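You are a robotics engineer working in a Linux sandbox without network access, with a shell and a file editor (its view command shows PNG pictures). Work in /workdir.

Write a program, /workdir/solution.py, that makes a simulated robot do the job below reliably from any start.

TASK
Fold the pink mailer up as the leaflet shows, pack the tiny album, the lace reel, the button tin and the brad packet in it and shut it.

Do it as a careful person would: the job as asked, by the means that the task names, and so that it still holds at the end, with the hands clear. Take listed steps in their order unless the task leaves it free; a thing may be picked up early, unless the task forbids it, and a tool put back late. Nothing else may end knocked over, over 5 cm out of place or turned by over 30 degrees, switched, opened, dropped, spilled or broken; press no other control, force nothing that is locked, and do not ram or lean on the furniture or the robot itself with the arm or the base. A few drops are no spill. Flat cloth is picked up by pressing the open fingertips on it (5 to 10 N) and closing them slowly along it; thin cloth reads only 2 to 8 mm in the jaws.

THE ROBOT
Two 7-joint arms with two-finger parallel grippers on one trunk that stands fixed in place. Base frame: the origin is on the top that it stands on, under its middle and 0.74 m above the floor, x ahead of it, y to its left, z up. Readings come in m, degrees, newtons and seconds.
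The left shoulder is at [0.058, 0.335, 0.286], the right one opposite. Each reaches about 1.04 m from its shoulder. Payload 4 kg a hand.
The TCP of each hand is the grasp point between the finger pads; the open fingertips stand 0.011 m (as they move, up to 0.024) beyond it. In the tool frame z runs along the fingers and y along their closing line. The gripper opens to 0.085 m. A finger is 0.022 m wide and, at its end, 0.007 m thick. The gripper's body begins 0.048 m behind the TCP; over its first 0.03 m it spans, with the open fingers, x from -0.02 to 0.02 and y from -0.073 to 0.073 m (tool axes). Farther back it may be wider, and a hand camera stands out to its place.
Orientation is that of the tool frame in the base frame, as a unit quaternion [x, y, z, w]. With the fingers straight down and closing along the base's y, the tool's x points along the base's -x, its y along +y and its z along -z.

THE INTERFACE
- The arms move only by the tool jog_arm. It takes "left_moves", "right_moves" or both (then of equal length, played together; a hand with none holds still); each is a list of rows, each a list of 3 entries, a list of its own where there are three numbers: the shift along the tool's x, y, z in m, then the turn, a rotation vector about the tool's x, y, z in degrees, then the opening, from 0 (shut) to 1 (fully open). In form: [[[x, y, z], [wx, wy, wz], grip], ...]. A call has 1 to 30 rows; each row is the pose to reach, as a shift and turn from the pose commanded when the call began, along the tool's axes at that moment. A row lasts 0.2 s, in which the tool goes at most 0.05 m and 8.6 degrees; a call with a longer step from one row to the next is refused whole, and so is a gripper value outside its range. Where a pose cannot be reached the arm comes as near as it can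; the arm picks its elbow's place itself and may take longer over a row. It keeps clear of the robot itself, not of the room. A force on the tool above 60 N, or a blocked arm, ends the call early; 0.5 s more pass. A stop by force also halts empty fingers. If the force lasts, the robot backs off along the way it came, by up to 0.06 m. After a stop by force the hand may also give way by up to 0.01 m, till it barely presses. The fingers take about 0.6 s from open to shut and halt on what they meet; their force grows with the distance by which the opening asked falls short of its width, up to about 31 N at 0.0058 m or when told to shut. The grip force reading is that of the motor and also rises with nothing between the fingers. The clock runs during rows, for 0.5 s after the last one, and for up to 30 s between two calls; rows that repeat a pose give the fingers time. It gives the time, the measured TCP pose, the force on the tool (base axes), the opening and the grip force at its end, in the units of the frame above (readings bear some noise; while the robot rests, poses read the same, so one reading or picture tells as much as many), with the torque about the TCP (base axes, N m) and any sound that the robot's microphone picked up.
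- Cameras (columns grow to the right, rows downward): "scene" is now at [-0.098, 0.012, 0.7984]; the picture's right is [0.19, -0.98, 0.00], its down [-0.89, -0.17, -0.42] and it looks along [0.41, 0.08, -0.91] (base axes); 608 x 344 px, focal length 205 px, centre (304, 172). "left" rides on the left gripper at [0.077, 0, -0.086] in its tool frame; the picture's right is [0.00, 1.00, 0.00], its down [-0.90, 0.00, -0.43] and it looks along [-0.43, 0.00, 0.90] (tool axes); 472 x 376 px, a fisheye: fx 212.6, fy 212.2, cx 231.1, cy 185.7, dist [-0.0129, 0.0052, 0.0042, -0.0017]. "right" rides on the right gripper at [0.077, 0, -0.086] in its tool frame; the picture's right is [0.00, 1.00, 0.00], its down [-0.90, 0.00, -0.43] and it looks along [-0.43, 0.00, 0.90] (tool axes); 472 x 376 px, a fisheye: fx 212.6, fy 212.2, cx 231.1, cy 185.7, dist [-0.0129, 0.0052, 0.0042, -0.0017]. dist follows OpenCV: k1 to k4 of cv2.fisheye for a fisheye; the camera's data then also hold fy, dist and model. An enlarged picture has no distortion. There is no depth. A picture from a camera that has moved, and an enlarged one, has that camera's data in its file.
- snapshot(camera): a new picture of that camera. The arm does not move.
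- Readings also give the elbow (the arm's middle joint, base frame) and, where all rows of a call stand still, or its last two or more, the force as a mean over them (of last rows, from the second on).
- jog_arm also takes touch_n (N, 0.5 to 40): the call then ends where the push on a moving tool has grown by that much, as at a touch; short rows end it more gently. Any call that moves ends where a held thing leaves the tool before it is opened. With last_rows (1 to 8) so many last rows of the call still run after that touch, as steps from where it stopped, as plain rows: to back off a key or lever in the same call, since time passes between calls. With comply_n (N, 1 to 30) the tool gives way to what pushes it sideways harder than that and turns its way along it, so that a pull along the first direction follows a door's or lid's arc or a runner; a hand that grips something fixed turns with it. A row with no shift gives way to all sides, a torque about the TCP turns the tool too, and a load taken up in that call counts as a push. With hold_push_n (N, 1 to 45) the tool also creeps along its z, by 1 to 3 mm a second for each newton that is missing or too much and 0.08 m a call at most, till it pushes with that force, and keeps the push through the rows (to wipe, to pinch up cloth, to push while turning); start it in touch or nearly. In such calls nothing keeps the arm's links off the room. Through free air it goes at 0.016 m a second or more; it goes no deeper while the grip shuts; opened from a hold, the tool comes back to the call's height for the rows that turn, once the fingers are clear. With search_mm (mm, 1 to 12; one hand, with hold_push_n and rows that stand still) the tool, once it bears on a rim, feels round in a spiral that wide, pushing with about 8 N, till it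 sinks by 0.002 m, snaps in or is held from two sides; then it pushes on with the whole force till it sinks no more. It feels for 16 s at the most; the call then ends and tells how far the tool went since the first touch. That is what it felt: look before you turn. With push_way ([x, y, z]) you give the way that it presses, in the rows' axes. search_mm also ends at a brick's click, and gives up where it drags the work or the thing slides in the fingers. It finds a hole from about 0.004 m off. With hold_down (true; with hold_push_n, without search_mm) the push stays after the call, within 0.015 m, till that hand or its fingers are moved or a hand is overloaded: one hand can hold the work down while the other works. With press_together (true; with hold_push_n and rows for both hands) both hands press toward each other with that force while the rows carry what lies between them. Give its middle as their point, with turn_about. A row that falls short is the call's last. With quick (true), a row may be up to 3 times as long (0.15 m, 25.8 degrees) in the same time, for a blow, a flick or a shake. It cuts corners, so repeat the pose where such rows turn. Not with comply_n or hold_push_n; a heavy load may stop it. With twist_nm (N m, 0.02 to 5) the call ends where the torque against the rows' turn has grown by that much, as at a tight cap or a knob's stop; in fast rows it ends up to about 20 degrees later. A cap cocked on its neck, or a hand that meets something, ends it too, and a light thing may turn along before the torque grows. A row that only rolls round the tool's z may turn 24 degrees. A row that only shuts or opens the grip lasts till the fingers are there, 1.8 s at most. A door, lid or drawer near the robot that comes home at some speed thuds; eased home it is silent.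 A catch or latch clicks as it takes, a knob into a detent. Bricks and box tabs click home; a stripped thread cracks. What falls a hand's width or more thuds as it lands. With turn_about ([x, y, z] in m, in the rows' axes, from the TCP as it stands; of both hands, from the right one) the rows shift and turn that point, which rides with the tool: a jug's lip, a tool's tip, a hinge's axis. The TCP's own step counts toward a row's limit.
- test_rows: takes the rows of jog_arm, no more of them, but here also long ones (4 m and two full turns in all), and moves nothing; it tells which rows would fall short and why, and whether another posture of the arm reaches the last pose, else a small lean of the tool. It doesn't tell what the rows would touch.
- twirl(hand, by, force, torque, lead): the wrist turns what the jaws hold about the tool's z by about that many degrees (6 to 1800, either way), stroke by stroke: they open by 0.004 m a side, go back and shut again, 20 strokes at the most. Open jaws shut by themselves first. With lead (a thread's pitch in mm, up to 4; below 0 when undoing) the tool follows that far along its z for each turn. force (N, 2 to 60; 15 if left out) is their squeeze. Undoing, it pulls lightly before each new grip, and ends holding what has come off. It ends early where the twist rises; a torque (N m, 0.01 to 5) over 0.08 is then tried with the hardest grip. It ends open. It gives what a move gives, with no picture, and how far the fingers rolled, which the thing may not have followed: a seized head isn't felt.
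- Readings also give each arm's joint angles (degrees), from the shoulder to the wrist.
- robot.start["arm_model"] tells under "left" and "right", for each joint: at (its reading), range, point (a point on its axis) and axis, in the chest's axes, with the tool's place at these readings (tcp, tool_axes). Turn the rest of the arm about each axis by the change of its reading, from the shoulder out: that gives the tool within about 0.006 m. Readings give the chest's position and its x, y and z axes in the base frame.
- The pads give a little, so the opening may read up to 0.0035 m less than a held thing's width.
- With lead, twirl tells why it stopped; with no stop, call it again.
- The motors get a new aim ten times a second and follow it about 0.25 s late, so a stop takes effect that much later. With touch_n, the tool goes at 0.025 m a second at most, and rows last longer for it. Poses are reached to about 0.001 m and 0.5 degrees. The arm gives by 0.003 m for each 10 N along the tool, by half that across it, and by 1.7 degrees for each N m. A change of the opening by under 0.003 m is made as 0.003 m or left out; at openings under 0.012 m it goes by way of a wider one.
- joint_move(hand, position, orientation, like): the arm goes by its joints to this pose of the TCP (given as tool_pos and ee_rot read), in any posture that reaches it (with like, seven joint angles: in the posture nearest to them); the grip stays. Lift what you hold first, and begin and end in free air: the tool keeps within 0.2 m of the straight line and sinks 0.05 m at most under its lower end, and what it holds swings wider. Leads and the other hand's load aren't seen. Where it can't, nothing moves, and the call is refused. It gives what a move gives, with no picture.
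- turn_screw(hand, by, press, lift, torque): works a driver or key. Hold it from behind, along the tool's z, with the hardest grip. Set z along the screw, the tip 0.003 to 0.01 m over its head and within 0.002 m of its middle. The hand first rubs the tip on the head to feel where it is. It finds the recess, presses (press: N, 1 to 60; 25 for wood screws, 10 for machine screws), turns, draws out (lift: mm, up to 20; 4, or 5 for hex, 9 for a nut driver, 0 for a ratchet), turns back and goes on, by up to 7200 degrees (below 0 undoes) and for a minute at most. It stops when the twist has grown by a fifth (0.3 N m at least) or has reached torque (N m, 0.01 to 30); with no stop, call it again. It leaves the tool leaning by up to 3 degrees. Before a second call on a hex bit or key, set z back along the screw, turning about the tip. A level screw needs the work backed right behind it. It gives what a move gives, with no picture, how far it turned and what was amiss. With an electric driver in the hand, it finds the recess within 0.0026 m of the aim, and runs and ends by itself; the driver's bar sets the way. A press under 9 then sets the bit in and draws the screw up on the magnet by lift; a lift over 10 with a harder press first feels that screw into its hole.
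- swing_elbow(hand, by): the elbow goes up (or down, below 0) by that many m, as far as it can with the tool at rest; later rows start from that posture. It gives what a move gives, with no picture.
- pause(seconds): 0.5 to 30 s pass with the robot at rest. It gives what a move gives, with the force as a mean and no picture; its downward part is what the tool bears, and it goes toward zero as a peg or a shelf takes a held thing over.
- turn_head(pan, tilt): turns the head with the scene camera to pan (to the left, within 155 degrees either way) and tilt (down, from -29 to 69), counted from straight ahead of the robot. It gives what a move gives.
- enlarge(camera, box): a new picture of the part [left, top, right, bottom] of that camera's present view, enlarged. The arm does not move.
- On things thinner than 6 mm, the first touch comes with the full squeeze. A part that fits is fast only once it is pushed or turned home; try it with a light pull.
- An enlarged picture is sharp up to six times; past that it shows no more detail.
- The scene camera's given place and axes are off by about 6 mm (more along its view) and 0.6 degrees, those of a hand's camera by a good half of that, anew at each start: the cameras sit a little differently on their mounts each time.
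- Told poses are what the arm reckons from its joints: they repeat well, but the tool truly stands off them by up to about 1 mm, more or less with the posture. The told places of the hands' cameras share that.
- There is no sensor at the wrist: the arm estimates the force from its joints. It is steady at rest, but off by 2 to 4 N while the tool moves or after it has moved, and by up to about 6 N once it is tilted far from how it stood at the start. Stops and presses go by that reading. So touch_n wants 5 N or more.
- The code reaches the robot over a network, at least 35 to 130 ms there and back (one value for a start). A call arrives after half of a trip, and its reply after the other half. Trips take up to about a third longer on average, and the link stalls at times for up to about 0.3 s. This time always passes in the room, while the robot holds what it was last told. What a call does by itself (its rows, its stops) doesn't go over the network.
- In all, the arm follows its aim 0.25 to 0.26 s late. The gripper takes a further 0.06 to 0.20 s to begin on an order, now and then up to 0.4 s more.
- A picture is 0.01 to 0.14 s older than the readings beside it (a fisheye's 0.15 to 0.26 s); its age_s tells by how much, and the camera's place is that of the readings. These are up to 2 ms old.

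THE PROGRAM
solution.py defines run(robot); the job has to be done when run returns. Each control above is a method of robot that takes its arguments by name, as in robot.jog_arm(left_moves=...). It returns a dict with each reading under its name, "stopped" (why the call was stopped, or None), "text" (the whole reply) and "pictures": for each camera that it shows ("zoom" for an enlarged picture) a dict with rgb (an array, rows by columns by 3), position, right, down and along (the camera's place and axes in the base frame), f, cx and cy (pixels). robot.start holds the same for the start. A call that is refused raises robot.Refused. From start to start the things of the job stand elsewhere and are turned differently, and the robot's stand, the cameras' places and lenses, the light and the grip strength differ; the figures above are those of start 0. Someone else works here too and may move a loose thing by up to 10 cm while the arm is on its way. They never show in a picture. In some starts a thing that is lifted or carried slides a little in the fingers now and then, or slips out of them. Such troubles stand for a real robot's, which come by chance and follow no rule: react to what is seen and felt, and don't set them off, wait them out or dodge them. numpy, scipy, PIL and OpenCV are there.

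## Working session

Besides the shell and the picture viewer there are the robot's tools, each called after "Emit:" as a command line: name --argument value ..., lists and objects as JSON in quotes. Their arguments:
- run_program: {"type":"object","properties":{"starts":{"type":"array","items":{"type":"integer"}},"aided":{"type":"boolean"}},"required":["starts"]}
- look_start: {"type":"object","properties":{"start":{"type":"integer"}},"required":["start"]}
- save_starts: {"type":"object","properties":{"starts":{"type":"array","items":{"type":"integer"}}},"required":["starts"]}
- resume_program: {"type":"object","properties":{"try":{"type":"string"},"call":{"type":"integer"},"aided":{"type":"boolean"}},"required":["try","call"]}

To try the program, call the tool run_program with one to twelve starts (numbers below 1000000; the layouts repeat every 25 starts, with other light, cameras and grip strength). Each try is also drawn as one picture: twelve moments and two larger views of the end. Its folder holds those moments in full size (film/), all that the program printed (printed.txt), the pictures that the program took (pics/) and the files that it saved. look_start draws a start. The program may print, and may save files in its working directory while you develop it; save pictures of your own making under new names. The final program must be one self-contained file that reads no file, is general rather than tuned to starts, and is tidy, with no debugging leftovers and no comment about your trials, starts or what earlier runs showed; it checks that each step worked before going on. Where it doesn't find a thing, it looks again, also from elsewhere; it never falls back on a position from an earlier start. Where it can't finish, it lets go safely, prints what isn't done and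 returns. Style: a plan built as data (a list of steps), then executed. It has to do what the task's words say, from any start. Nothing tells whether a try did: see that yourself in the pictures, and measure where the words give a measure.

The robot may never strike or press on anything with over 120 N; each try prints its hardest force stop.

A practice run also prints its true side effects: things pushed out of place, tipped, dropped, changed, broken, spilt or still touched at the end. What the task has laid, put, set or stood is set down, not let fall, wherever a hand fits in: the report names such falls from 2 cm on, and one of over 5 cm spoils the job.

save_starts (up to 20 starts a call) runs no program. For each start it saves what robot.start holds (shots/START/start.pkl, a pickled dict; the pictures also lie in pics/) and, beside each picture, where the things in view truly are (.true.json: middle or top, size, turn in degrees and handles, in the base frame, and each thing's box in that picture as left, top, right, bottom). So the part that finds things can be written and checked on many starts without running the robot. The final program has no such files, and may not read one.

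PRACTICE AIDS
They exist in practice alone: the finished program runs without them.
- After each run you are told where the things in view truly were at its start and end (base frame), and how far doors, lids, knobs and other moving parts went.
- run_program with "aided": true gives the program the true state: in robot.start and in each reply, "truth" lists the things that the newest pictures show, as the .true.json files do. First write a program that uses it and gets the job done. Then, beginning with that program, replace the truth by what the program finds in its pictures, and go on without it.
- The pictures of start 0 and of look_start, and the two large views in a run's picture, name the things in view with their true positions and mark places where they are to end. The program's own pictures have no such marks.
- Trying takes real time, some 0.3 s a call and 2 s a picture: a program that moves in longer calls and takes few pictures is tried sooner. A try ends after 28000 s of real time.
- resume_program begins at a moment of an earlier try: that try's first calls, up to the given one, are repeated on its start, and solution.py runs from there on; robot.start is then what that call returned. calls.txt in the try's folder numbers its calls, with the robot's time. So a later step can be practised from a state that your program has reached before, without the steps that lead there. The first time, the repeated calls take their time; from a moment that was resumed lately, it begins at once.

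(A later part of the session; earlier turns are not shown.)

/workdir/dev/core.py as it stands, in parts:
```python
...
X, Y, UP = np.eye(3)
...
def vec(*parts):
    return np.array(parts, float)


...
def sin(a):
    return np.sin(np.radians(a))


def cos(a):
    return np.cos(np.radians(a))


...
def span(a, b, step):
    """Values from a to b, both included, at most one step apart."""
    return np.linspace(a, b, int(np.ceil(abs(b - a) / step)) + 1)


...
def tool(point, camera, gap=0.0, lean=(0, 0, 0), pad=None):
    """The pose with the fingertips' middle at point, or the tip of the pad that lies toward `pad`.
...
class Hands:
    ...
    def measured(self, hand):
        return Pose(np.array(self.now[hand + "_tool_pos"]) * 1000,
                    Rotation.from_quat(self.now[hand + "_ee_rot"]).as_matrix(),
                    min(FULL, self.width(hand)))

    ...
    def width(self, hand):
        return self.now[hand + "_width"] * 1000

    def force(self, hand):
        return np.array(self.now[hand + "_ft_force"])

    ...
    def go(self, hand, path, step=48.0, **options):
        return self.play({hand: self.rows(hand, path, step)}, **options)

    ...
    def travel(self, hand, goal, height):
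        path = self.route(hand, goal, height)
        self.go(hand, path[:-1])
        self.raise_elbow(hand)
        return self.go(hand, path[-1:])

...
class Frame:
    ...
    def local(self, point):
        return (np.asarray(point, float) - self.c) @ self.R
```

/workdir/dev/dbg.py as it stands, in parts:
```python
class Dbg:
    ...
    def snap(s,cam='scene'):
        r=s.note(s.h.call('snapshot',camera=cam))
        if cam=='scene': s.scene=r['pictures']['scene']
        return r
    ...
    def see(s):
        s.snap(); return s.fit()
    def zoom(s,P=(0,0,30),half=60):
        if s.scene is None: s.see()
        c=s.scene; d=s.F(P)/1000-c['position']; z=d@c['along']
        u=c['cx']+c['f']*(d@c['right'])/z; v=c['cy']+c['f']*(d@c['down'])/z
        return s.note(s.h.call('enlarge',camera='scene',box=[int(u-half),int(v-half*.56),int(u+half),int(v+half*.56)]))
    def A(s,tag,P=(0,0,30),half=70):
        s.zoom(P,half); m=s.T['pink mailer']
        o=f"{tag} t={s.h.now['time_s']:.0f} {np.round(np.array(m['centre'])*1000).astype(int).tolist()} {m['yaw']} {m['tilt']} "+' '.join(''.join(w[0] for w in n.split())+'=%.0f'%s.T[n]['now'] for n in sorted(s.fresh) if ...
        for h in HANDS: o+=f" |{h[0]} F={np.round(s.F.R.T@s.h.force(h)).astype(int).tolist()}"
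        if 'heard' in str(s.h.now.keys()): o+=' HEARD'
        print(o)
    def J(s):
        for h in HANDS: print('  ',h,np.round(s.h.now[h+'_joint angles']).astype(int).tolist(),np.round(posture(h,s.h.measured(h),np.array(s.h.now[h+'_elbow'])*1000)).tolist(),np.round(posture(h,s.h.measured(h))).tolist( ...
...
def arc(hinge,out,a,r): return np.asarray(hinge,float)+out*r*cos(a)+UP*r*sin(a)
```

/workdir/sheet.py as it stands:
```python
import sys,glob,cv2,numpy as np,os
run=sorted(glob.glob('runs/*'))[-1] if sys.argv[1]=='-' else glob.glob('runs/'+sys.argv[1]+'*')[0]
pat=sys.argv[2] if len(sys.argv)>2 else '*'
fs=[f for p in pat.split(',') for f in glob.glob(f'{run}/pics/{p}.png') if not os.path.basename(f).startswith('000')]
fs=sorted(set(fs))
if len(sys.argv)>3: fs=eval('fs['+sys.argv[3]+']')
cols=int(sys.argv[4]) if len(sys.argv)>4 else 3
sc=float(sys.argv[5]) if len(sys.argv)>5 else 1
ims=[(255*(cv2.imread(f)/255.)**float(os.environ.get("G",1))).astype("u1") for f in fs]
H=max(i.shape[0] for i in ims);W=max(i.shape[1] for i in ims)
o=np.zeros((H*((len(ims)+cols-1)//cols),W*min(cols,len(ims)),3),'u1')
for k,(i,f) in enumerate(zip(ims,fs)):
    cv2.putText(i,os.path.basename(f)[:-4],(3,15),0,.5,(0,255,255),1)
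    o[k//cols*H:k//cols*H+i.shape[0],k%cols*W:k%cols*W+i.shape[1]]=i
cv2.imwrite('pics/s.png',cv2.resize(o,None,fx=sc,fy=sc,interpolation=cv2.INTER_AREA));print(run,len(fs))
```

```bash
cd /workdir; python3 sheet.py - '*zoom' ':' 3 .7; tail -12 runs/042*/calls.txt
```

```text
runs/042_start13 8
121 206.5 s jog_arm
122 206.6 s enlarge
123 209.6 s jog_arm
124 209.7 s enlarge
125 211.8 s jog_arm
126 211.9 s enlarge
127 213.3 s jog_arm
128 213.4 s enlarge
129 216.4 s jog_arm
130 216.4 s enlarge
131 218.2 s jog_arm
132 218.3 s enlarge
```

View /workdir/pics/s.png

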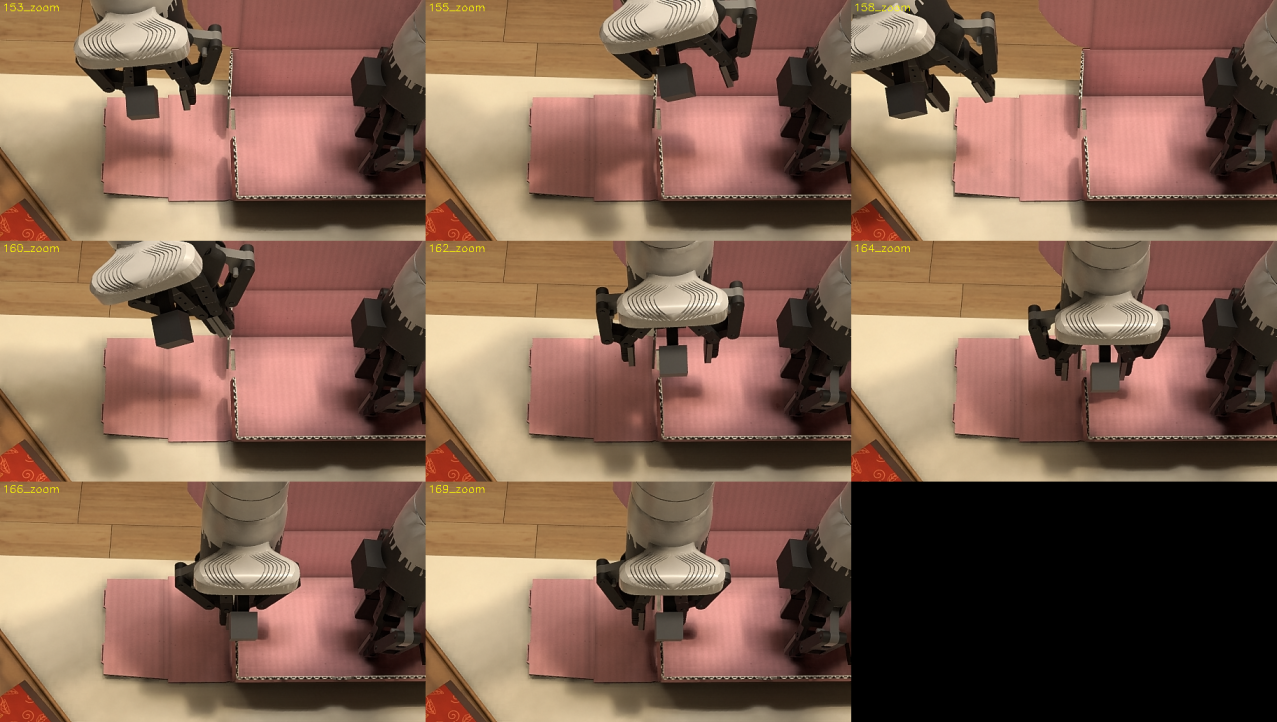

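```bash
cd /workdir; cat >> dev/dbg.py <<'E'
def names(d,keys):
    d.zoom(*d.view); o=''
    for n in sorted(d.fresh):
        k=''.join(w[0] for w in n.split())
        if k in keys: o+=f" {k}={d.T[n]['now']:.0f}"
    return o
E
cat > dev/e7.py <<'E'
def run(robot):
    d=Dbg(robot,dict(right=40,left=40)); s=-1; hand='left'; cam=-Y; y0=-5
    h=d.h; F=d.see(); out=s*X; d.view=((s*180,0,20),30)
    hook=lambda a,r,z=0,l=8: F(tool(arc(vec(s*108.4,y0,0),out,a,r)+UP*z,cam,40,out*l,out))
    h.go(hand,[hook(0,125,-.3)]*2,step=6)
    for a in span(0,25,2.5):
        h.go(hand,[hook(a,125)]); print(a,names(d,'low lwt liw'),np.round(F.R.T@h.force(hand)),np.round(F.local(h.measured(hand).tip),1))
E
cat dev/core.py dev/dbg.py dev/e7.py > solution.py; sed -n 109,122p runs/042*/calls.txt
```

```text
109 183.1 s enlarge
110 184.1 s jog_arm
111 184.2 s snapshot
112 190.8 s jog_arm
113 192.8 s jog_arm
114 194.7 s swing_elbow
115 195.7 s jog_arm
116 196.6 s jog_arm
117 201.6 s jog_arm
118 201.7 s enlarge
119 204.3 s jog_arm
120 204.4 s enlarge
121 206.5 s jog_arm
122 206.6 s enlarge
```

Emit:
resume_program --try "042_start13" --call 116 --aided true

```text
start 13: the program crashed; ended at 199 s after 4 calls; force stops 0; side effects: swap box is still touched; swap box left inner is still touched; picture: runs/043_start13/film.png
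truly, at the start (base frame, m): pink mailer middle [0.298, -0.162, 0.002], turned 100.0 degrees; tiny album middle [0.271, 0.174, 0.014], turned 132.0 degrees; pink mailer inside top [0.294, -0.163, 0.003], turned 100.0 degrees; lace reel middle [0.218, 0.24, 0.014], turned 129.0 degrees; button tin middle [0.349, 0.236, 0.014], turned 121.0 degrees; brad packet middle [0.298, 0.3, 0.013], turned 125.0 degrees; pink mailer right front ear middle [0.37, -0.012, 0.002], turned to -0.0 degrees (shut 90.0, open 0.0); pink mailer right outer wall middle [0.273, -0.024, 0.002], turned to 0.0 degrees (shut 90.0, open 0.0); pink mailer front wall middle [0.395, -0.144, 0.002], turned to 0.0 degrees (shut 90.0, open 0.0); pink mailer right wall top middle [0.266, 0.012, 0.002], turned to 0.0 degrees (shut 90.0, open 0.0); pink mailer right inner wall middle [0.26, 0.046, 0.002], turned to 0.0 degrees (shut 90.0, open 0.0); wooden goods platter middle [0.285, 0.236, 0.005], turned 129.0 degrees; pink mailer right back ear middle [0.178, -0.047, 0.002], turned to 0.0 degrees (shut 90.0, open 0.0); pink mailer back wall middle [0.201, -0.18, 0.002], turned to -0.0 degrees (shut 90.0, open 0.0); pink mailer left front ear middle [0.419, -0.277, 0.002], turned to -0.0 degrees (shut 90.0, open 0.0); pink mailer left outer wall middle [0.324, -0.301, 0.002], turned to 0.0 degrees (shut 90.0, open 0.0)
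truly, at the end (base frame, m): pink mailer middle [0.403, -0.143, 0.002], turned -88.0 degrees; tiny album middle [0.271, 0.174, 0.014], turned 132.0 degrees; pink mailer inside top [0.407, -0.143, 0.003], turned -88.0 degrees; lace reel middle [0.218, 0.24, 0.014], turned 129.0 degrees; button tin middle [0.349, 0.236, 0.014], turned 121.0 degrees; brad packet middle [0.298, 0.3, 0.013], turned 125.0 degrees; pink mailer left inner wall middle [0.394, 0.069, 0.002], turned to 0.4 degrees (shut 90.0, open 0.0); pink mailer left wall top middle [0.396, 0.034, 0.002], turned to -0.5 degrees (shut 90.0, open 0.0); pink mailer right front ear middle [0.354, -0.252, 0.043], turned to 86.0 degrees (shut 90.0, open 0.0); pink mailer front wall middle [0.322, -0.146, 0.031], turned to 64.1 degrees (shut 90.0, open 0.0); pink mailer left outer wall middle [0.397, -0.002, 0.002], turned to 0.0 degrees (shut 90.0, open 0.0); pink mailer right back ear middle [0.453, -0.25, 0.04], turned to 83.1 degrees (shut 90.0, open 0.0); pink mailer back wall middle [0.478, -0.14, 0.033], turned to 74.2 degrees (shut 90.0, open 0.0); pink mailer right outer wall middle [0.408, -0.284, 0.002], turned to 0.1 degrees (shut 90.0, open 0.0); pink mailer left back ear middle [0.445, -0.034, 0.04], turned to 85.6 degrees (shut 90.0, open 0.0); pink mailer left front ear middle [0.345, -0.039, 0.043], turned to 88.4 degrees (shut 90.0, open 0.0)
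truly, parts that move: pink mailer right front ear turns from 90 (shut) to 0 (open) degrees: -0 at the start, -0 to 86 on the way, 86 at the end; pink mailer right outer wall turns from 90 (shut) to 0 (open) degrees: 0 at the start, 0 to 0.1 on the way, 0.1 at the end; pink mailer front wall turns from 90 (shut) to 0 (open) degrees: 0 at the start, 0 to 64.1 on the way, 64.1 at the end; pink mailer right wall top turns from 90 (shut) to 0 (open) degrees: 0 at the start, 0 to 0.1 on the way, 0.1 at the end; pink mailer right inner wall turns from 90 (shut) to 0 (open) degrees: 0 at the start, 0 to 0 on the way, 0 at the end; pink mailer right back ear turns from 90 (shut) to 0 (open) degrees: 0 at the start, 0 to 83.2 on the way, 83.1 at the end; pink mailer back wall turns from 90 (shut) to 0 (open) degrees: -0 at the start, -0 to 74.2 on the way, 74.2 at the end; pink mailer left front ear turns from 90 (shut) to 0 (open) degrees: -0 at the start, -0 to 88.4 on the way, 88.4 at the end
Traceback (most recent call last):
  File "solution.py", line 287, in run
    h.go(hand,[hook(a,125)]); print(a,names(d,'low lwt liw'),np.round(F.R.T@h.force(hand)),np.round(F.local(h.measured(hand).tip),1))
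                                      ~~~~~^^^^^^^^^^^^^^^^^
  File "solution.py", line 279, in names
    if k in keys: o+=f" {k}={d.T[n]['now']:.0f}"
                             ~~~~~~^^^^^^^
KeyError: 'now'
```

```bash
cd /workdir; sed -i 's/if k in keys:/if k in keys.split():/' dev/dbg.py; cat dev/core.py dev/dbg.py dev/e7.py > solution.py
```

```text
(no output)
```

Emit:
resume_program --try "042_start13" --call 116 --aided true

```text
start 13: the program ran to its end; ended at 208 s after 24 calls; force stops 0; side effects: swap box is still touched; swap box left inner is still touched; picture: runs/044_start13/film.png
truly, at the start (base frame, m): pink mailer middle [0.298, -0.162, 0.002], turned 100.0 degrees; tiny album middle [0.271, 0.174, 0.014], turned 132.0 degrees; pink mailer inside top [0.294, -0.163, 0.003], turned 100.0 degrees; lace reel middle [0.218, 0.24, 0.014], turned 129.0 degrees; button tin middle [0.349, 0.236, 0.014], turned 121.0 degrees; brad packet middle [0.298, 0.3, 0.013], turned 125.0 degrees; pink mailer right front ear middle [0.37, -0.012, 0.002], turned to -0.0 degrees (shut 90.0, open 0.0); pink mailer right outer wall middle [0.273, -0.024, 0.002], turned to 0.0 degrees (shut 90.0, open 0.0); pink mailer front wall middle [0.395, -0.144, 0.002], turned to 0.0 degrees (shut 90.0, open 0.0); pink mailer right wall top middle [0.266, 0.012, 0.002], turned to 0.0 degrees (shut 90.0, open 0.0); pink mailer right inner wall middle [0.26, 0.046, 0.002], turned to 0.0 degrees (shut 90.0, open 0.0); wooden goods platter middle [0.285, 0.236, 0.005], turned 129.0 degrees; pink mailer right back ear middle [0.178, -0.047, 0.002], turned to 0.0 degrees (shut 90.0, open 0.0); pink mailer back wall middle [0.201, -0.18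, 0.002], turned to -0.0 degrees (shut 90.0, open 0.0); pink mailer left front ear middle [0.419, -0.277, 0.002], turned to -0.0 degrees (shut 90.0, open 0.0); pink mailer left outer wall middle [0.324, -0.301, 0.002], turned to 0.0 degrees (shut 90.0, open 0.0)
truly, at the end (base frame, m): pink mailer middle [0.403, -0.143, 0.002], turned -88.0 degrees; tiny album middle [0.271, 0.174, 0.014], turned 132.0 degrees; pink mailer inside top [0.407, -0.143, 0.003], turned -88.0 degrees; lace reel middle [0.218, 0.24, 0.014], turned 129.0 degrees; button tin middle [0.349, 0.236, 0.014], turned 121.0 degrees; brad packet middle [0.298, 0.3, 0.013], turned 125.0 degrees; pink mailer left inner wall middle [0.395, 0.059, 0.031], turned to 17.4 degrees (shut 90.0, open 0.0); pink mailer left wall top middle [0.396, 0.033, 0.008], turned to 20.9 degrees (shut 90.0, open 0.0); pink mailer right front ear middle [0.354, -0.252, 0.043], turned to 86.0 degrees (shut 90.0, open 0.0); pink mailer front wall middle [0.322, -0.146, 0.031], turned to 64.1 degrees (shut 90.0, open 0.0); pink mailer right back ear middle [0.453, -0.25, 0.04], turned to 83.1 degrees (shut 90.0, open 0.0); pink mailer back wall middle [0.478, -0.14, 0.033], turned to 74.2 degrees (shut 90.0, open 0.0); pink mailer left outer wall middle [0.397, -0.002, 0.004], turned to 4.4 degrees (shut 90.0, open 0.0); pink mailer right outer wall middle [0.408, -0.284, 0.002], turned to 0.1 degrees (shut 90.0, open 0.0); pink mailer left front ear middle [0.345, -0.04, 0.043], turned to 88.3 degrees (shut 90.0, open 0.0); pink mailer left back ear middle [0.445, -0.034, 0.04], turned to 85.6 degrees (shut 90.0, open 0.0)
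truly, parts that move: pink mailer right front ear turns from 90 (shut) to 0 (open) degrees: -0 at the start, -0 to 86 on the way, 86 at the end; pink mailer right outer wall turns from 90 (shut) to 0 (open) degrees: 0 at the start, 0 to 0.1 on the way, 0.1 at the end; pink mailer front wall turns from 90 (shut) to 0 (open) degrees: 0 at the start, 0 to 64.1 on the way, 64.1 at the end; pink mailer right wall top turns from 90 (shut) to 0 (open) degrees: 0 at the start, 0 to 0.1 on the way, 0.1 at the end; pink mailer right inner wall turns from 90 (shut) to 0 (open) degrees: 0 at the start, 0 to 0 on the way, 0 at the end; pink mailer right back ear turns from 90 (shut) to 0 (open) degrees: 0 at the start, 0 to 83.1 on the way, 83.1 at the end; pink mailer back wall turns from 90 (shut) to 0 (open) degrees: -0 at the start, -0 to 74.2 on the way, 74.2 at the end; pink mailer left front ear turns from 90 (shut) to 0 (open) degrees: -0 at the start, -0 to 88.4 on the way, 88.3 at the end
0.0  liw=0 low=0 lwt=-0 [-13.  -2.   8.] [-220.9   -4.4    3.7]
2.5  liw=1 low=0 lwt=1 [-13.  -1.   0.] [-221.2   -4.2    6. ]
5.0  liw=4 low=-0 lwt=3 [-13.  -1.   0.] [-220.3   -4.2   11.6]
7.5  liw=6 low=-0 lwt=6 [-11.  -1.   2.] [-219.3   -4.3   16.9]
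10.0  liw=9 low=-0 lwt=8 [-11.  -0.   2.] [-218.1   -4.4   22.9]
12.5  liw=11 low=-0 lwt=11 [-9. -1.  2.] [-216.3   -4.4   28.6]
15.0  liw=14 low=-0 lwt=14 [-7. -1.  1.] [-213.9   -4.3   34. ]
17.5  liw=16 low=0 lwt=16 [-7. -1.  2.] [-211.5   -4.4   38.9]
20.0  liw=16 low=2 lwt=17 [-6. -1.  1.] [-209.8   -4.4   44.6]
22.5  liw=17 low=4 lwt=18 [-6. -0.  2.] [-207.2   -4.4   49.2]
25.0  liw=17 low=4 lwt=21 [-4. -1.  2.] [-204.2   -4.4   53.8]
```

```bash
cd /workdir; python3 sheet.py - '*zoom' '0:8' 4 .5
```

```text
runs/044_start13 8
```

View /workdir/pics/s.png

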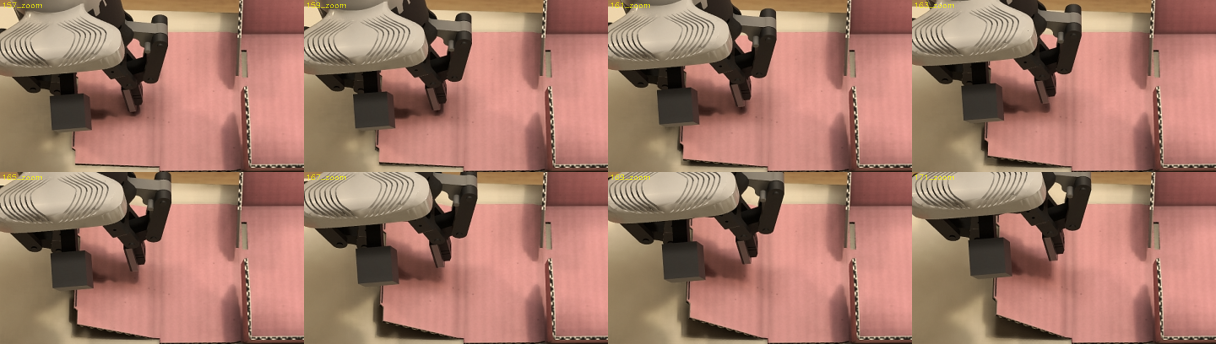

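```bash
cd /workdir; cat > dev/e6.py <<'E'
def dirn(s,a): return s*X*cos(a)+UP*sin(a)
def side(d,s,hand,cam,y0=-5,ly=0):
    h=d.h; F=d.see(); out=s*X; Z=(s*130,0,50)
    hook=lambda a,r,z=0,l=8: F(tool(arc(vec(s*176.6,y0,0),out,a,r)+UP*z,cam,40,out*l,out))
    h.go(hand,[hook(0,57,-.3)]*2+[hook(a,57) for a in span(5,60,5)],step=5); d.A('hooked',Z,55)
    up=lambda a,r,l: F(tool(arc(vec(s*108.4,y0,0),out,a,r),cam,40,out*l,out))
    h.go(hand,[hook(55,75,0,15),up(12,150,30),up(3,145,40),up(3,114,40)],step=20); d.A('under',Z,55)
    h.go(hand,[up(a,114,40) for a in span(3,30,6)]); d.A('30',Z,55)
    h.go(hand,[up(a,114,np.interp(a,[30,100],[40,20])) for a in span(30,110,8)]); d.A('110',Z,55)
    h.go(hand,[up(a,116,20) for a in span(110,50,15)]+[up(42,165,20)]); d.A('free',Z,55)
    lift=lambda a,r,g: F(tool(arc(vec(s*108.4,y0,0),out,a,r)+out*8,cam,g,out*25-Y*ly*min(1,a/70),-out))
    def roll(a,r,gap,lean):
        c=vec(s*106,y0,70)+r*dirn(s,a)+1.5*dirn(s,a-90)+out*7*max(0,cos(a-90))
        return F(tool(c,cam,gap,out*lean-Y*ly,-out))
    h.go(hand,[lift(35,160,0)]*3+[lift(35,116,0)]+[lift(a,116,0) for a in span(40,100,10)],step=25); d.A('100',Z,55)
    h.go(hand,[roll(130,48,40,15),roll(155,46,66,8),roll(180,45,70,4)],step=10); d.A('180',Z,55); d.J()
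    h.go(hand,[roll(200,45,66,0),roll(222,46,52,0)],step=8); d.A('222',Z,55)
    sq=lambda g,z: F(tool(vec(s*110.5,y0,z),cam,g,-Y*ly,out))
    h.go(hand,[sq(g,z) for g,z in ((48,38),(42,33),(36,29),(30,26),(24,24),(18,23),(12,22),(8,22))]+[F(tool(vec(s*105,y0,22),cam,0,-Y*ly))]*4); d.A('sq',Z,55); print(h.width(hand))
    h.go(hand,[F(tool(vec(s*105,y0,22),cam,30,-Y*ly))]*4); d.A('open',Z,55)
def run(robot):
    d=Dbg(robot,dict(right=40,left=40)); side(d,-1,'left',-Y)
E
cat dev/core.py dev/dbg.py dev/e6.py > solution.py
```

```text
(no output)
```

Emit:
resume_program --try "042_start13" --call 116 --aided true

```text
start 13: the program ran to its end; ended at 228 s after 21 calls; force stops 0; side effects: swap box is still touched; swap box left inner is still touched; picture: runs/045_start13/film.png
truly, at the start (base frame, m): pink mailer middle [0.298, -0.162, 0.002], turned 100.0 degrees; tiny album middle [0.271, 0.174, 0.014], turned 132.0 degrees; pink mailer inside top [0.294, -0.163, 0.003], turned 100.0 degrees; lace reel middle [0.218, 0.24, 0.014], turned 129.0 degrees; button tin middle [0.349, 0.236, 0.014], turned 121.0 degrees; brad packet middle [0.298, 0.3, 0.013], turned 125.0 degrees; pink mailer right front ear middle [0.37, -0.012, 0.002], turned to -0.0 degrees (shut 90.0, open 0.0); pink mailer right outer wall middle [0.273, -0.024, 0.002], turned to 0.0 degrees (shut 90.0, open 0.0); pink mailer front wall middle [0.395, -0.144, 0.002], turned to 0.0 degrees (shut 90.0, open 0.0); pink mailer right wall top middle [0.266, 0.012, 0.002], turned to 0.0 degrees (shut 90.0, open 0.0); pink mailer right inner wall middle [0.26, 0.046, 0.002], turned to 0.0 degrees (shut 90.0, open 0.0); wooden goods platter middle [0.285, 0.236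, 0.005], turned 129.0 degrees; pink mailer right back ear middle [0.178, -0.047, 0.002], turned to 0.0 degrees (shut 90.0, open 0.0); pink mailer back wall middle [0.201, -0.18, 0.002], turned to -0.0 degrees (shut 90.0, open 0.0); pink mailer left front ear middle [0.419, -0.277, 0.002], turned to -0.0 degrees (shut 90.0, open 0.0); pink mailer left outer wall middle [0.324, -0.301, 0.002], turned to 0.0 degrees (shut 90.0, open 0.0)
truly, at the end (base frame, m): pink mailer middle [0.403, -0.143, 0.002], turned -88.0 degrees; tiny album middle [0.271, 0.174, 0.014], turned 132.0 degrees; pink mailer inside top [0.407, -0.142, 0.003], turned -88.0 degrees; lace reel middle [0.218, 0.24, 0.014], turned 129.0 degrees; button tin middle [0.349, 0.236, 0.014], turned 121.0 degrees; brad packet middle [0.298, 0.3, 0.013], turned 125.0 degrees; pink mailer left wall top middle [0.399, -0.033, 0.07], turned to 4.3 degrees (shut 90.0, open 0.0); pink mailer left outer wall middle [0.399, -0.033, 0.034], turned to 88.3 degrees (shut 90.0, open 0.0); pink mailer left inner wall middle [0.4, -0.065, 0.072], turned to 89.9 degrees (shut 90.0, open 0.0); pink mailer left front ear middle [0.347, -0.039, 0.042], turned to 88.8 degrees (shut 90.0, open 0.0); pink mailer left back ear middle [0.445, -0.036, 0.04], turned to 89.1 degrees (shut 90.0, open 0.0); pink mailer right front ear middle [0.356, -0.252, 0.042], turned to 86.0 degrees (shut 90.0, open 0.0); pink mailer front wall middle [0.324, -0.146, 0.031], turned to 66.6 degrees (shut 90.0, open 0.0); pink mailer right back ear middle [0.453, -0.249, 0.04], turned to 83.1 degrees (shut 90.0, open 0.0); pink mailer back wall middle [0.478, -0.14, 0.033], turned to 74.2 degrees (shut 90.0, open 0.0); pink mailer right outer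 wall middle [0.408, -0.284, 0.002], turned to 0.1 degrees (shut 90.0, open 0.0)
truly, parts that move: pink mailer right front ear turns from 90 (shut) to 0 (open) degrees: -0 at the start, -0 to 86 on the way, 86 at the end; pink mailer right outer wall turns from 90 (shut) to 0 (open) degrees: 0 at the start, 0 to 0.1 on the way, 0.1 at the end; pink mailer front wall turns from 90 (shut) to 0 (open) degrees: 0 at the start, 0 to 66.6 on the way, 66.6 at the end; pink mailer right wall top turns from 90 (shut) to 0 (open) degrees: 0 at the start, 0 to 0.1 on the way, 0.1 at the end; pink mailer right inner wall turns from 90 (shut) to 0 (open) degrees: 0 at the start, 0 to 0 on the way, 0 at the end; pink mailer right back ear turns from 90 (shut) to 0 (open) degrees: 0 at the start, 0 to 83.1 on the way, 83.1 at the end; pink mailer back wall turns from 90 (shut) to 0 (open) degrees: -0 at the start, -0 to 74.2 on the way, 74.2 at the end; pink mailer left front ear turns from 90 (shut) to 0 (open) degrees: -0 at the start, -0 to 89.7 on the way, 88.8 at the end
hooked t=201 [403, -143, 2] -88.0 0 bw=74 fw=64 lbe=86 lfe=88 liw=55 lwt=3 rbe=83 rfe=86 |l F=[-13, -4, 17] |r F=[3, -2, 29]
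under t=203 [403, -143, 2] -88.0 0 bw=74 fw=64 lbe=86 lfe=88 liw=24 rbe=83 rfe=86 |l F=[0, 0, 1] |r F=[3, -2, 29]
30 t=205 [403, -143, 2] -88.0 0 bw=74 fw=64 lbe=86 lfe=88 liw=35 low=13 lwt=6 rbe=83 rfe=86 |l F=[0, -1, 1] |r F=[3, -2, 29]
110 t=208 [403, -143, 2] -88.0 0 bw=74 fw=64 lfe=89 liw=43 low=89 lwt=8 l=8 rbe=83 rfe=86 |l F=[-2, -1, 2] |r F=[2, -2, 29]
free t=210 [403, -143, 2] -88.0 0 bw=74 fw=64 liw=25 low=41 rbe=83 rfe=86 |l F=[3, 0, 0] |r F=[3, -2, 29]
100 t=214 [403, -143, 2] -88.0 0 bw=74 fw=64 lfe=88 liw=33 low=83 lwt=4 rbe=83 rfe=86 |l F=[0, -1, 2] |r F=[3, -2, 29]
180 t=216 [403, -143, 2] -88.0 0 bw=74 fw=64 lbe=90 lfe=90 liw=80 low=90 lwt=6 rbe=83 rfe=86 |l F=[1, -1, 8] |r F=[2, -2, 29]
   left [35, 40, -18, 96, 13, 42, 119] [496.0, 43.0, -117.0] [496.0, 42.0, -134.0]
   right [25, 36, 14, 126, -47, 25, -58] [351.0, 24.0, -60.0] [351.0, 20.0, -74.0]
   STOP stopped in row 4 (left hand): the held thing left the tool; the commanded pose is now the measured one
222 t=218 [403, -143, 2] -88.0 0 bw=74 fw=64 lbe=89 lfe=89 liw=80 low=89 lwt=6 rbe=83 rfe=86 |l F=[0, 0, 5] |r F=[2, -2, 29]
sq t=221 [403, -143, 2] -88.0 0 bw=74 fw=65 lbe=89 lfe=89 liw=88 low=89 lwt=3 rbe=83 rfe=86 |l F=[10, 0, 16] |r F=[2, -2, 29]
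70.0
open t=228 [403, -143, 2] -88.0 0 bw=74 fw=67 lbe=89 lfe=89 liw=90 low=88 lwt=4 rbe=83 rfe=86 |l F=[10, 0, 13] |r F=[2, -1, 28]
```

```bash
cd /workdir; python3 sheet.py - '*zoom' ':' 4 .55; tail -14 runs/045*/calls.txt
```

```text
runs/045_start13 10
124 208.1 s jog_arm
125 208.2 s enlarge
126 210.3 s jog_arm
127 210.4 s enlarge
128 213.5 s jog_arm
129 213.6 s enlarge
130 215.6 s jog_arm
131 215.7 s enlarge
132 217.7 s jog_arm
133 217.7 s enlarge
134 220.7 s jog_arm
135 220.8 s enlarge
136 228.4 s jog_arm
137 228.4 s enlarge
```

View /workdir/pics/s.png

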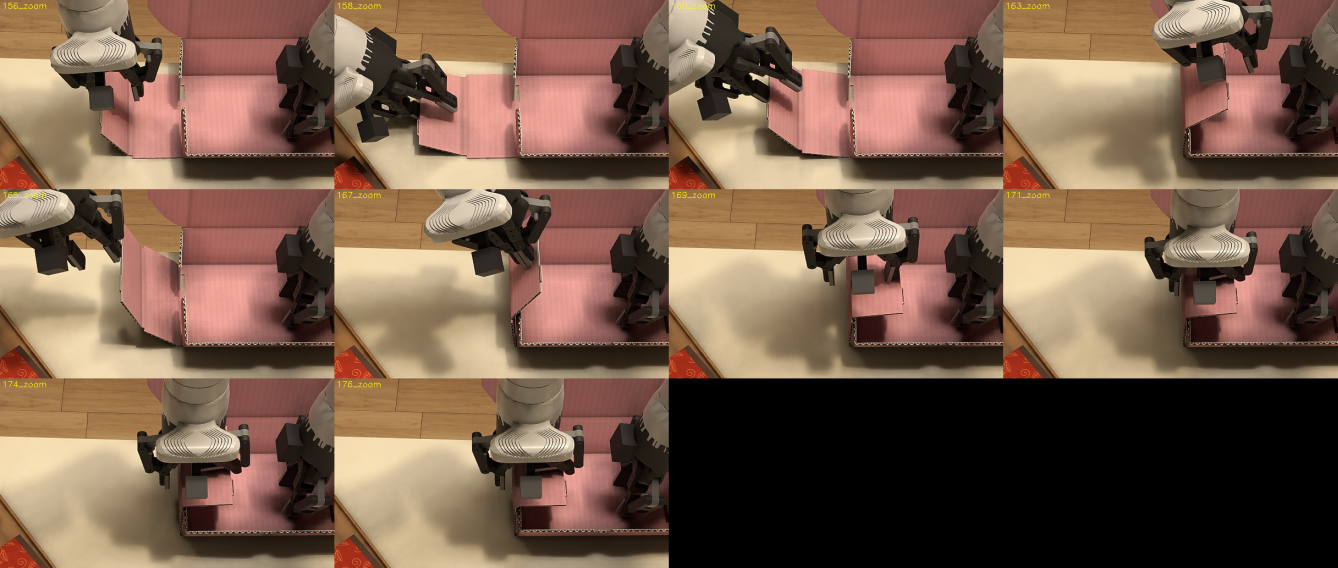

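```bash
cd /workdir; cat > dev/e7.py <<'E'
def dirn(s,a): return s*X*cos(a)+UP*sin(a)
def run(robot):
    d=Dbg(robot,dict(right=40,left=70)); s=-1; hand='left'; cam=-Y; y0=-5; ly=0
    h=d.h; F=d.see(); out=s*X; d.view=((s*90,0,60),30)
    def roll(a,r,gap,lean):
        c=vec(s*106,y0,70)+r*dirn(s,a)+1.5*dirn(s,a-90)+out*7*max(0,cos(a-90))
        return F(tool(c,cam,gap,out*lean-Y*ly,-out))
    def rep(a): print(a,names(d,'low lwt liw fw bw'),np.round(F.R.T@h.force(hand)),np.round(F.local(h.measured(hand).tip),1),np.round(F.local(h.aim[hand].tip),1),h.width(hand))
    rep(0); d.snap('left'); d.snap('right')
    for a in span(180,230,10):
        h.go(hand,[roll(a,45,70,0)]); rep(a)
    d.snap('left'); print(h.now['text'][-900:])
E
cat dev/core.py dev/dbg.py dev/e7.py > solution.py
```

```text
(no output)
```

Emit:
resume_program --try "045_start13" --call 130 --aided true

```text
start 13: the program ran to its end; ended at 223 s after 17 calls; force stops 0; side effects: swap box is still touched; swap box left inner is still touched; picture: runs/046_start13/film.png
truly, at the start (base frame, m): pink mailer middle [0.298, -0.162, 0.002], turned 100.0 degrees; tiny album middle [0.271, 0.174, 0.014], turned 132.0 degrees; pink mailer inside top [0.294, -0.163, 0.003], turned 100.0 degrees; lace reel middle [0.218, 0.24, 0.014], turned 129.0 degrees; button tin middle [0.349, 0.236, 0.014], turned 121.0 degrees; brad packet middle [0.298, 0.3, 0.013], turned 125.0 degrees; pink mailer right front ear middle [0.37, -0.012, 0.002], turned to -0.0 degrees (shut 90.0, open 0.0); pink mailer right outer wall middle [0.273, -0.024, 0.002], turned to 0.0 degrees (shut 90.0, open 0.0); pink mailer front wall middle [0.395, -0.144, 0.002], turned to 0.0 degrees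 (shut 90.0, open 0.0); pink mailer right wall top middle [0.266, 0.012, 0.002], turned to 0.0 degrees (shut 90.0, open 0.0); pink mailer right inner wall middle [0.26, 0.046, 0.002], turned to 0.0 degrees (shut 90.0, open 0.0); wooden goods platter middle [0.285, 0.236, 0.005], turned 129.0 degrees; pink mailer right back ear middle [0.178, -0.047, 0.002], turned to 0.0 degrees (shut 90.0, open 0.0); pink mailer back wall middle [0.201, -0.18, 0.002], turned to -0.0 degrees (shut 90.0, open 0.0); pink mailer left front ear middle [0.419, -0.277, 0.002], turned to -0.0 degrees (shut 90.0, open 0.0); pink mailer left outer wall middle [0.324, -0.301, 0.002], turned to 0.0 degrees (shut 90.0, open 0.0)
truly, at the end (base frame, m): pink mailer middle [0.403, -0.143, 0.002], turned -88.0 degrees; tiny album middle [0.271, 0.174, 0.014], turned 132.0 degrees; pink mailer inside top [0.407, -0.143, 0.003], turned -88.0 degrees; lace reel middle [0.218, 0.24, 0.014], turned 129.0 degrees; button tin middle [0.349, 0.236, 0.014], turned 121.0 degrees; brad packet middle [0.298, 0.3, 0.013], turned 125.0 degrees; pink mailer left wall top middle [0.398, -0.033, 0.07], turned to 6.4 degrees (shut 90.0, open 0.0); pink mailer left outer wall middle [0.398, -0.034, 0.034], turned to 88.2 degrees (shut 90.0, open 0.0); pink mailer left inner wall middle [0.4, -0.065, 0.074], turned to 84.5 degrees (shut 90.0, open 0.0); pink mailer left front ear middle [0.346, -0.039, 0.042], turned to 88.6 degrees (shut 90.0, open 0.0); pink mailer left back ear middle [0.445, -0.036, 0.04], turned to 89.0 degrees (shut 90.0, open 0.0); pink mailer right front ear middle [0.355, -0.252, 0.042], turned to 86.0 degrees (shut 90.0, open 0.0); pink mailer front wall middle [0.323, -0.146, 0.031],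 turned to 65.2 degrees (shut 90.0, open 0.0); pink mailer right back ear middle [0.453, -0.249, 0.04], turned to 83.1 degrees (shut 90.0, open 0.0); pink mailer back wall middle [0.478, -0.14, 0.033], turned to 74.2 degrees (shut 90.0, open 0.0); pink mailer right outer wall middle [0.408, -0.284, 0.002], turned to 0.1 degrees (shut 90.0, open 0.0)
truly, parts that move: pink mailer right front ear turns from 90 (shut) to 0 (open) degrees: -0 at the start, -0 to 86 on the way, 86 at the end; pink mailer right outer wall turns from 90 (shut) to 0 (open) degrees: 0 at the start, 0 to 0.1 on the way, 0.1 at the end; pink mailer front wall turns from 90 (shut) to 0 (open) degrees: 0 at the start, 0 to 65.2 on the way, 65.2 at the end; pink mailer right wall top turns from 90 (shut) to 0 (open) degrees: 0 at the start, 0 to 0.1 on the way, 0.1 at the end; pink mailer right inner wall turns from 90 (shut) to 0 (open) degrees: 0 at the start, 0 to 0 on the way, 0 at the end; pink mailer right back ear turns from 90 (shut) to 0 (open) degrees: 0 at the start, 0 to 83.1 on the way, 83.1 at the end; pink mailer back wall turns from 90 (shut) to 0 (open) degrees: -0 at the start, -0 to 74.2 on the way, 74.2 at the end; pink mailer left front ear turns from 90 (shut) to 0 (open) degrees: -0 at the start, -0 to 89.7 on the way, 88.6 at the end
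0  bw=74 fw=64 liw=80 low=90 lwt=6 [ 1. -1.  8.] [-94.4  -4.   73.7] [-94.3  -4.   73.1] 72.1
180.0  bw=74 fw=64 liw=83 low=90 lwt=5 [ 2.  0. 10.] [-94.   -3.9  74. ] [-96.   -5.   71.5] 72.8
190.0  bw=74 fw=65 liw=86 low=89 lwt=4 [ 6. -0. 13.] [-90.7  -4.2  69.6] [-96.4  -5.   63.7] 75.1
200.0  bw=74 fw=65 liw=82 low=89 lwt=6 [ 4. -0.  8.] [-96.6  -5.1  56.4] [-98.2  -5.   56. ] 72.4
210.0  bw=74 fw=65 liw=82 low=89 lwt=7 [ 1. -1.  6.] [-102.6   -5.7   48.3] [-101.3   -5.    48.8] 76.5
220.0  bw=74 fw=65 liw=83 low=88 lwt=7 [ 5. -3. 11.] [-102.6   -5.5   45.7] [-105.6   -5.    42.2] 76.2
230.0  bw=74 fw=65 liw=84 low=88 lwt=6 [10. -2. 15.] [-103.8   -5.3   43.4] [-110.9   -5.    36.5] 75.1
time_s: 223.2
left_tool_pos: [0.3929, -0.0394, 0.058]
left_ee_rot: [-0.016, 1.0, -0.005, -0.001]
left_ft_force: [-1.9, -9.6, 15.1]
left_torque: [0.19, -0.2, 0.15]
left_width: 0.0751
left_gripper_force: 0.0
left_joint angles: [38.3, 43.3, -14.7, 94.8, 14.1, 43.3, 118.8]
left_elbow: [0.289, 0.156, 0.5928]
right_tool_pos: [0.3939, -0.188, 0.0259]
right_ee_rot: [0.717, -0.691, -0.063, -0.058]
right_ft_force: [-1.5, -2.5, 28.5]
right_still pressing with: 30
right_torque: [-0.36, 0.49, 0.01]
right_width: 0.0411
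right_gripper_force: 6.3
right_joint angles: [24.8, 35.9, 13.8, 125.6, -46.9, 24.6, -57.7]
right_elbow: [0.2879, -0.231, 0.626]
left joints allow a turn about the tool's z of: [90.0, -360.0]
chest position: [-0.0002, 0.0001, 0.2857]
chest axes: [[1.0, 0.0, 0.0005], [0.0, 1.0, -0.0002], [-0.0005, 0.0002, 1.0]]
head pan, tilt: [1.2, 63.7]
```

```bash
cd /workdir; python3 sheet.py - '*zoom,*left' ':' 3 .7
```

```text
runs/046_start13 9
```

View /workdir/pics/s.png

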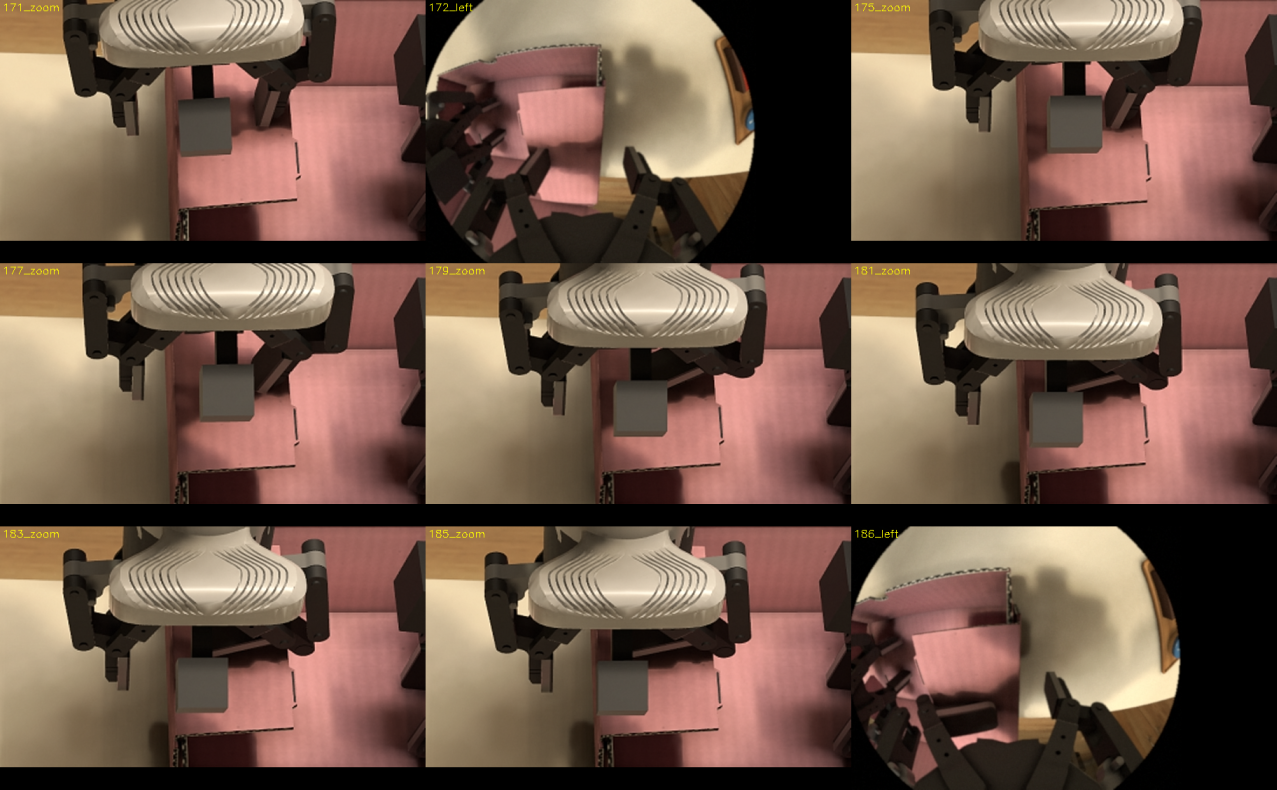

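```bash
cd /workdir; cat >> dev/dbg.py <<'E'
def dirn(s,a): return s*X*cos(a)+UP*sin(a)
E
cat > dev/e7.py <<'E'
def run(robot):
    d=Dbg(robot,dict(right=40,left=0)); s=-1; hand='left'; y0=-8
    h=d.h; F=d.see(); out=s*X; d.view=((s*90,0,60),34); cam=out
    def rep(a): print(a,names(d,'low lwt liw fw bw'),np.round(F.R.T@h.force(hand)),np.round(F.local(h.measured(hand).tip)-F.local(h.aim[hand].tip),1))
    lift=lambda a,r: F(tool(arc(vec(s*108.4,y0,0),out,a,r)+out*10,cam,0,out*25))
    def roll(a,r=45):
        c=vec(s*105,y0,69)+r*dirn(s,a)+1.5*dirn(s,a-90)+out*11*np.clip(2*cos(a-90),-1,1)
        return F(tool(c,cam,0,out*np.interp(a,[90,180,270],[25,5,-3])))
    h.travel(hand,lift(35,165),110)
    h.go(hand,[lift(35,116)]+[lift(a,116) for a in span(40,100,10)],step=25); rep('up')
    for a in (130,160,180,195,210,225,240,255,270,280):
        h.go(hand,[roll(a)],step=10); rep(a)
E
cat dev/core.py dev/dbg.py dev/e7.py > solution.py
```

```text
(no output)
```

Emit:
resume_program --try "045_start13" --call 126 --aided true

```text
start 13: the program ran to its end; ended at 237 s after 26 calls; force stops 5, the hardest at 73 N; side effects: swap box is still touched; swap box left inner is still touched; picture: runs/047_start13/film.png
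truly, at the start (base frame, m): pink mailer middle [0.298, -0.162, 0.002], turned 100.0 degrees; tiny album middle [0.271, 0.174, 0.014], turned 132.0 degrees; pink mailer inside top [0.294, -0.163, 0.003], turned 100.0 degrees; lace reel middle [0.218, 0.24, 0.014], turned 129.0 degrees; button tin middle [0.349, 0.236, 0.014], turned 121.0 degrees; brad packet middle [0.298, 0.3, 0.013], turned 125.0 degrees; pink mailer right front ear middle [0.37, -0.012, 0.002], turned to -0.0 degrees (shut 90.0, open 0.0); pink mailer right outer wall middle [0.273, -0.024, 0.002], turned to 0.0 degrees (shut 90.0, open 0.0); pink mailer front wall middle [0.395, -0.144, 0.002], turned to 0.0 degrees (shut 90.0, open 0.0); pink mailer right wall top middle [0.266, 0.012, 0.002], turned to 0.0 degrees (shut 90.0, open 0.0); pink mailer right inner wall middle [0.26, 0.046, 0.002], turned to 0.0 degrees (shut 90.0, open 0.0); wooden goods platter middle [0.285, 0.236, 0.005], turned 129.0 degrees; pink mailer right back ear middle [0.178, -0.047, 0.002], turned to 0.0 degrees (shut 90.0, open 0.0); pink mailer back wall middle [0.201, -0.18, 0.002], turned to -0.0 degrees (shut 90.0, open 0.0); pink mailer left front ear middle [0.419, -0.277, 0.002], turned to -0.0 degrees (shut 90.0, open 0.0); pink mailer left outer wall middle [0.324, -0.301, 0.002], turned to 0.0 degrees (shut 90.0, open 0.0)
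truly, at the end (base frame, m): pink mailer middle [0.404, -0.134, 0.002], turned -87.0 degrees; tiny album middle [0.271, 0.174, 0.014], turned 132.0 degrees; pink mailer inside top [0.408, -0.134, 0.003], turned -87.0 degrees; lace reel middle [0.218, 0.24, 0.014], turned 129.0 degrees; button tin middle [0.349, 0.236, 0.014], turned 121.0 degrees; brad packet middle [0.298, 0.3, 0.013], turned 125.0 degrees; pink mailer left inner wall middle [0.401, -0.06, 0.072], turned to 86.4 degrees (shut 90.0, open 0.0); pink mailer left wall top middle [0.399, -0.027, 0.07], turned to 5.5 degrees (shut 90.0, open 0.0); pink mailer right front ear middle [0.358, -0.244, 0.042], turned to 85.7 degrees (shut 90.0, open 0.0); pink mailer left outer wall middle [0.399, -0.026, 0.034], turned to 90.6 degrees (shut 90.0, open 0.0); pink mailer right back ear middle [0.456, -0.241, 0.04], turned to 82.9 degrees (shut 90.0, open 0.0); pink mailer left front ear middle [0.348, -0.032, 0.042], turned to 91.3 degrees (shut 90.0, open 0.0); pink mailer front wall middle [0.325, -0.138, 0.031], turned to 66.7 degrees (shut 90.0, open 0.0); pink mailer left back ear middle [0.446, -0.028, 0.04], turned to 91.0 degrees (shut 90.0, open 0.0); pink mailer right outer wall middle [0.411, -0.275, 0.002], turned to 0.0 degrees (shut 90.0, open 0.0); pink mailer back wall middle [0.48, -0.131, 0.033], turned to 74.1 degrees (shut 90.0, open 0.0)
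truly, parts that move: pink mailer right front ear turns from 90 (shut) to 0 (open) degrees: -0 at the start, -0 to 86 on the way, 85.7 at the end; pink mailer right outer wall turns from 90 (shut) to 0 (open) degrees: 0 at the start, 0 to 0.1 on the way, 0 at the end; pink mailer front wall turns from 90 (shut) to 0 (open) degrees: 0 at the start, 0 to 66.7 on the way, 66.7 at the end; pink mailer right wall top turns from 90 (shut) to 0 (open) degrees: 0 at the start, 0 to 0.1 on the way, 0.1 at the end; pink mailer right inner wall turns from 90 (shut) to 0 (open) degrees: 0 at the start, 0 to 0 on the way, 0 at the end; pink mailer right back ear turns from 90 (shut) to 0 (open) degrees: 0 at the start, 0 to 83.1 on the way, 82.9 at the end; pink mailer back wall turns from 90 (shut) to 0 (open) degrees: -0 at the start, -0 to 74.2 on the way, 74.1 at the end; pink mailer left front ear turns from 90 (shut) to 0 (open) degrees: -0 at the start, -0 to 99.5 on the way, 91.3 at the end
up  bw=74 fw=64 liw=32 low=85 lwt=4 [-1. -1.  2.] [0.4 0.  0.1]
130  bw=74 fw=64 liw=40 low=88 lwt=7 [-0. -1.  1.] [-0.   0.8  0.7]
160  bw=74 fw=64 liw=55 low=93 lwt=13 [1. 0. 3.] [-0.4  1.   1.3]
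180  bw=74 fw=64 liw=78 low=93 lwt=5 [-9. -2. 16.] [-4.3  2.   7.3]
195  bw=74 fw=64 liw=82 low=93 lwt=4 [-16.  -5.  33.] [-5.7  2.6 16.3]
210  bw=74 fw=65 liw=81 low=94 lwt=4 [-18. -10.  49.] [-5.2  3.  26.1]
   STOP stopped in row 2 (left hand): the force on the tool passed its limit at 62 N (the readings are from after the stop); the commanded pose is now the measured one
225  bw=74 fw=65 liw=80 low=94 lwt=4 [-0. -1.  6.] [0. 0. 0.]
   STOP stopped in row 5 (left hand): the force on the tool passed its limit at 70 N (the readings are from after the stop); the commanded pose is now the measured one
240  bw=74 fw=66 liw=82 low=94 lwt=4 [-0. -2.  6.] [0. 0. 0.]
   STOP stopped in row 6 (left hand): the force on the tool passed its limit at 73 N (the readings are from after the stop); the commanded pose is now the measured one
255  bw=74 fw=66 liw=83 low=92 lwt=5 [-0. -2.  7.] [0. 0. 0.]
   STOP stopped in row 7 (left hand): the force on the tool passed its limit at 70 N (the readings are from after the stop); the commanded pose is now the measured one
270  bw=74 fw=66 liw=86 low=90 lwt=5 [-1. -2.  5.] [0. 0. 0.]
   STOP stopped in row 7 (left hand): the force on the tool passed its limit at 71 N (the readings are from after the stop); the commanded pose is now the measured one
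280  bw=74 fw=67 liw=86 low=91 lwt=6 [-0. -2.  5.] [0. 0. 0.]
```

```bash
cd /workdir; python3 sheet.py - '*zoom,*left' '2:' 3 .7
```

```text
runs/047_start13 9
```

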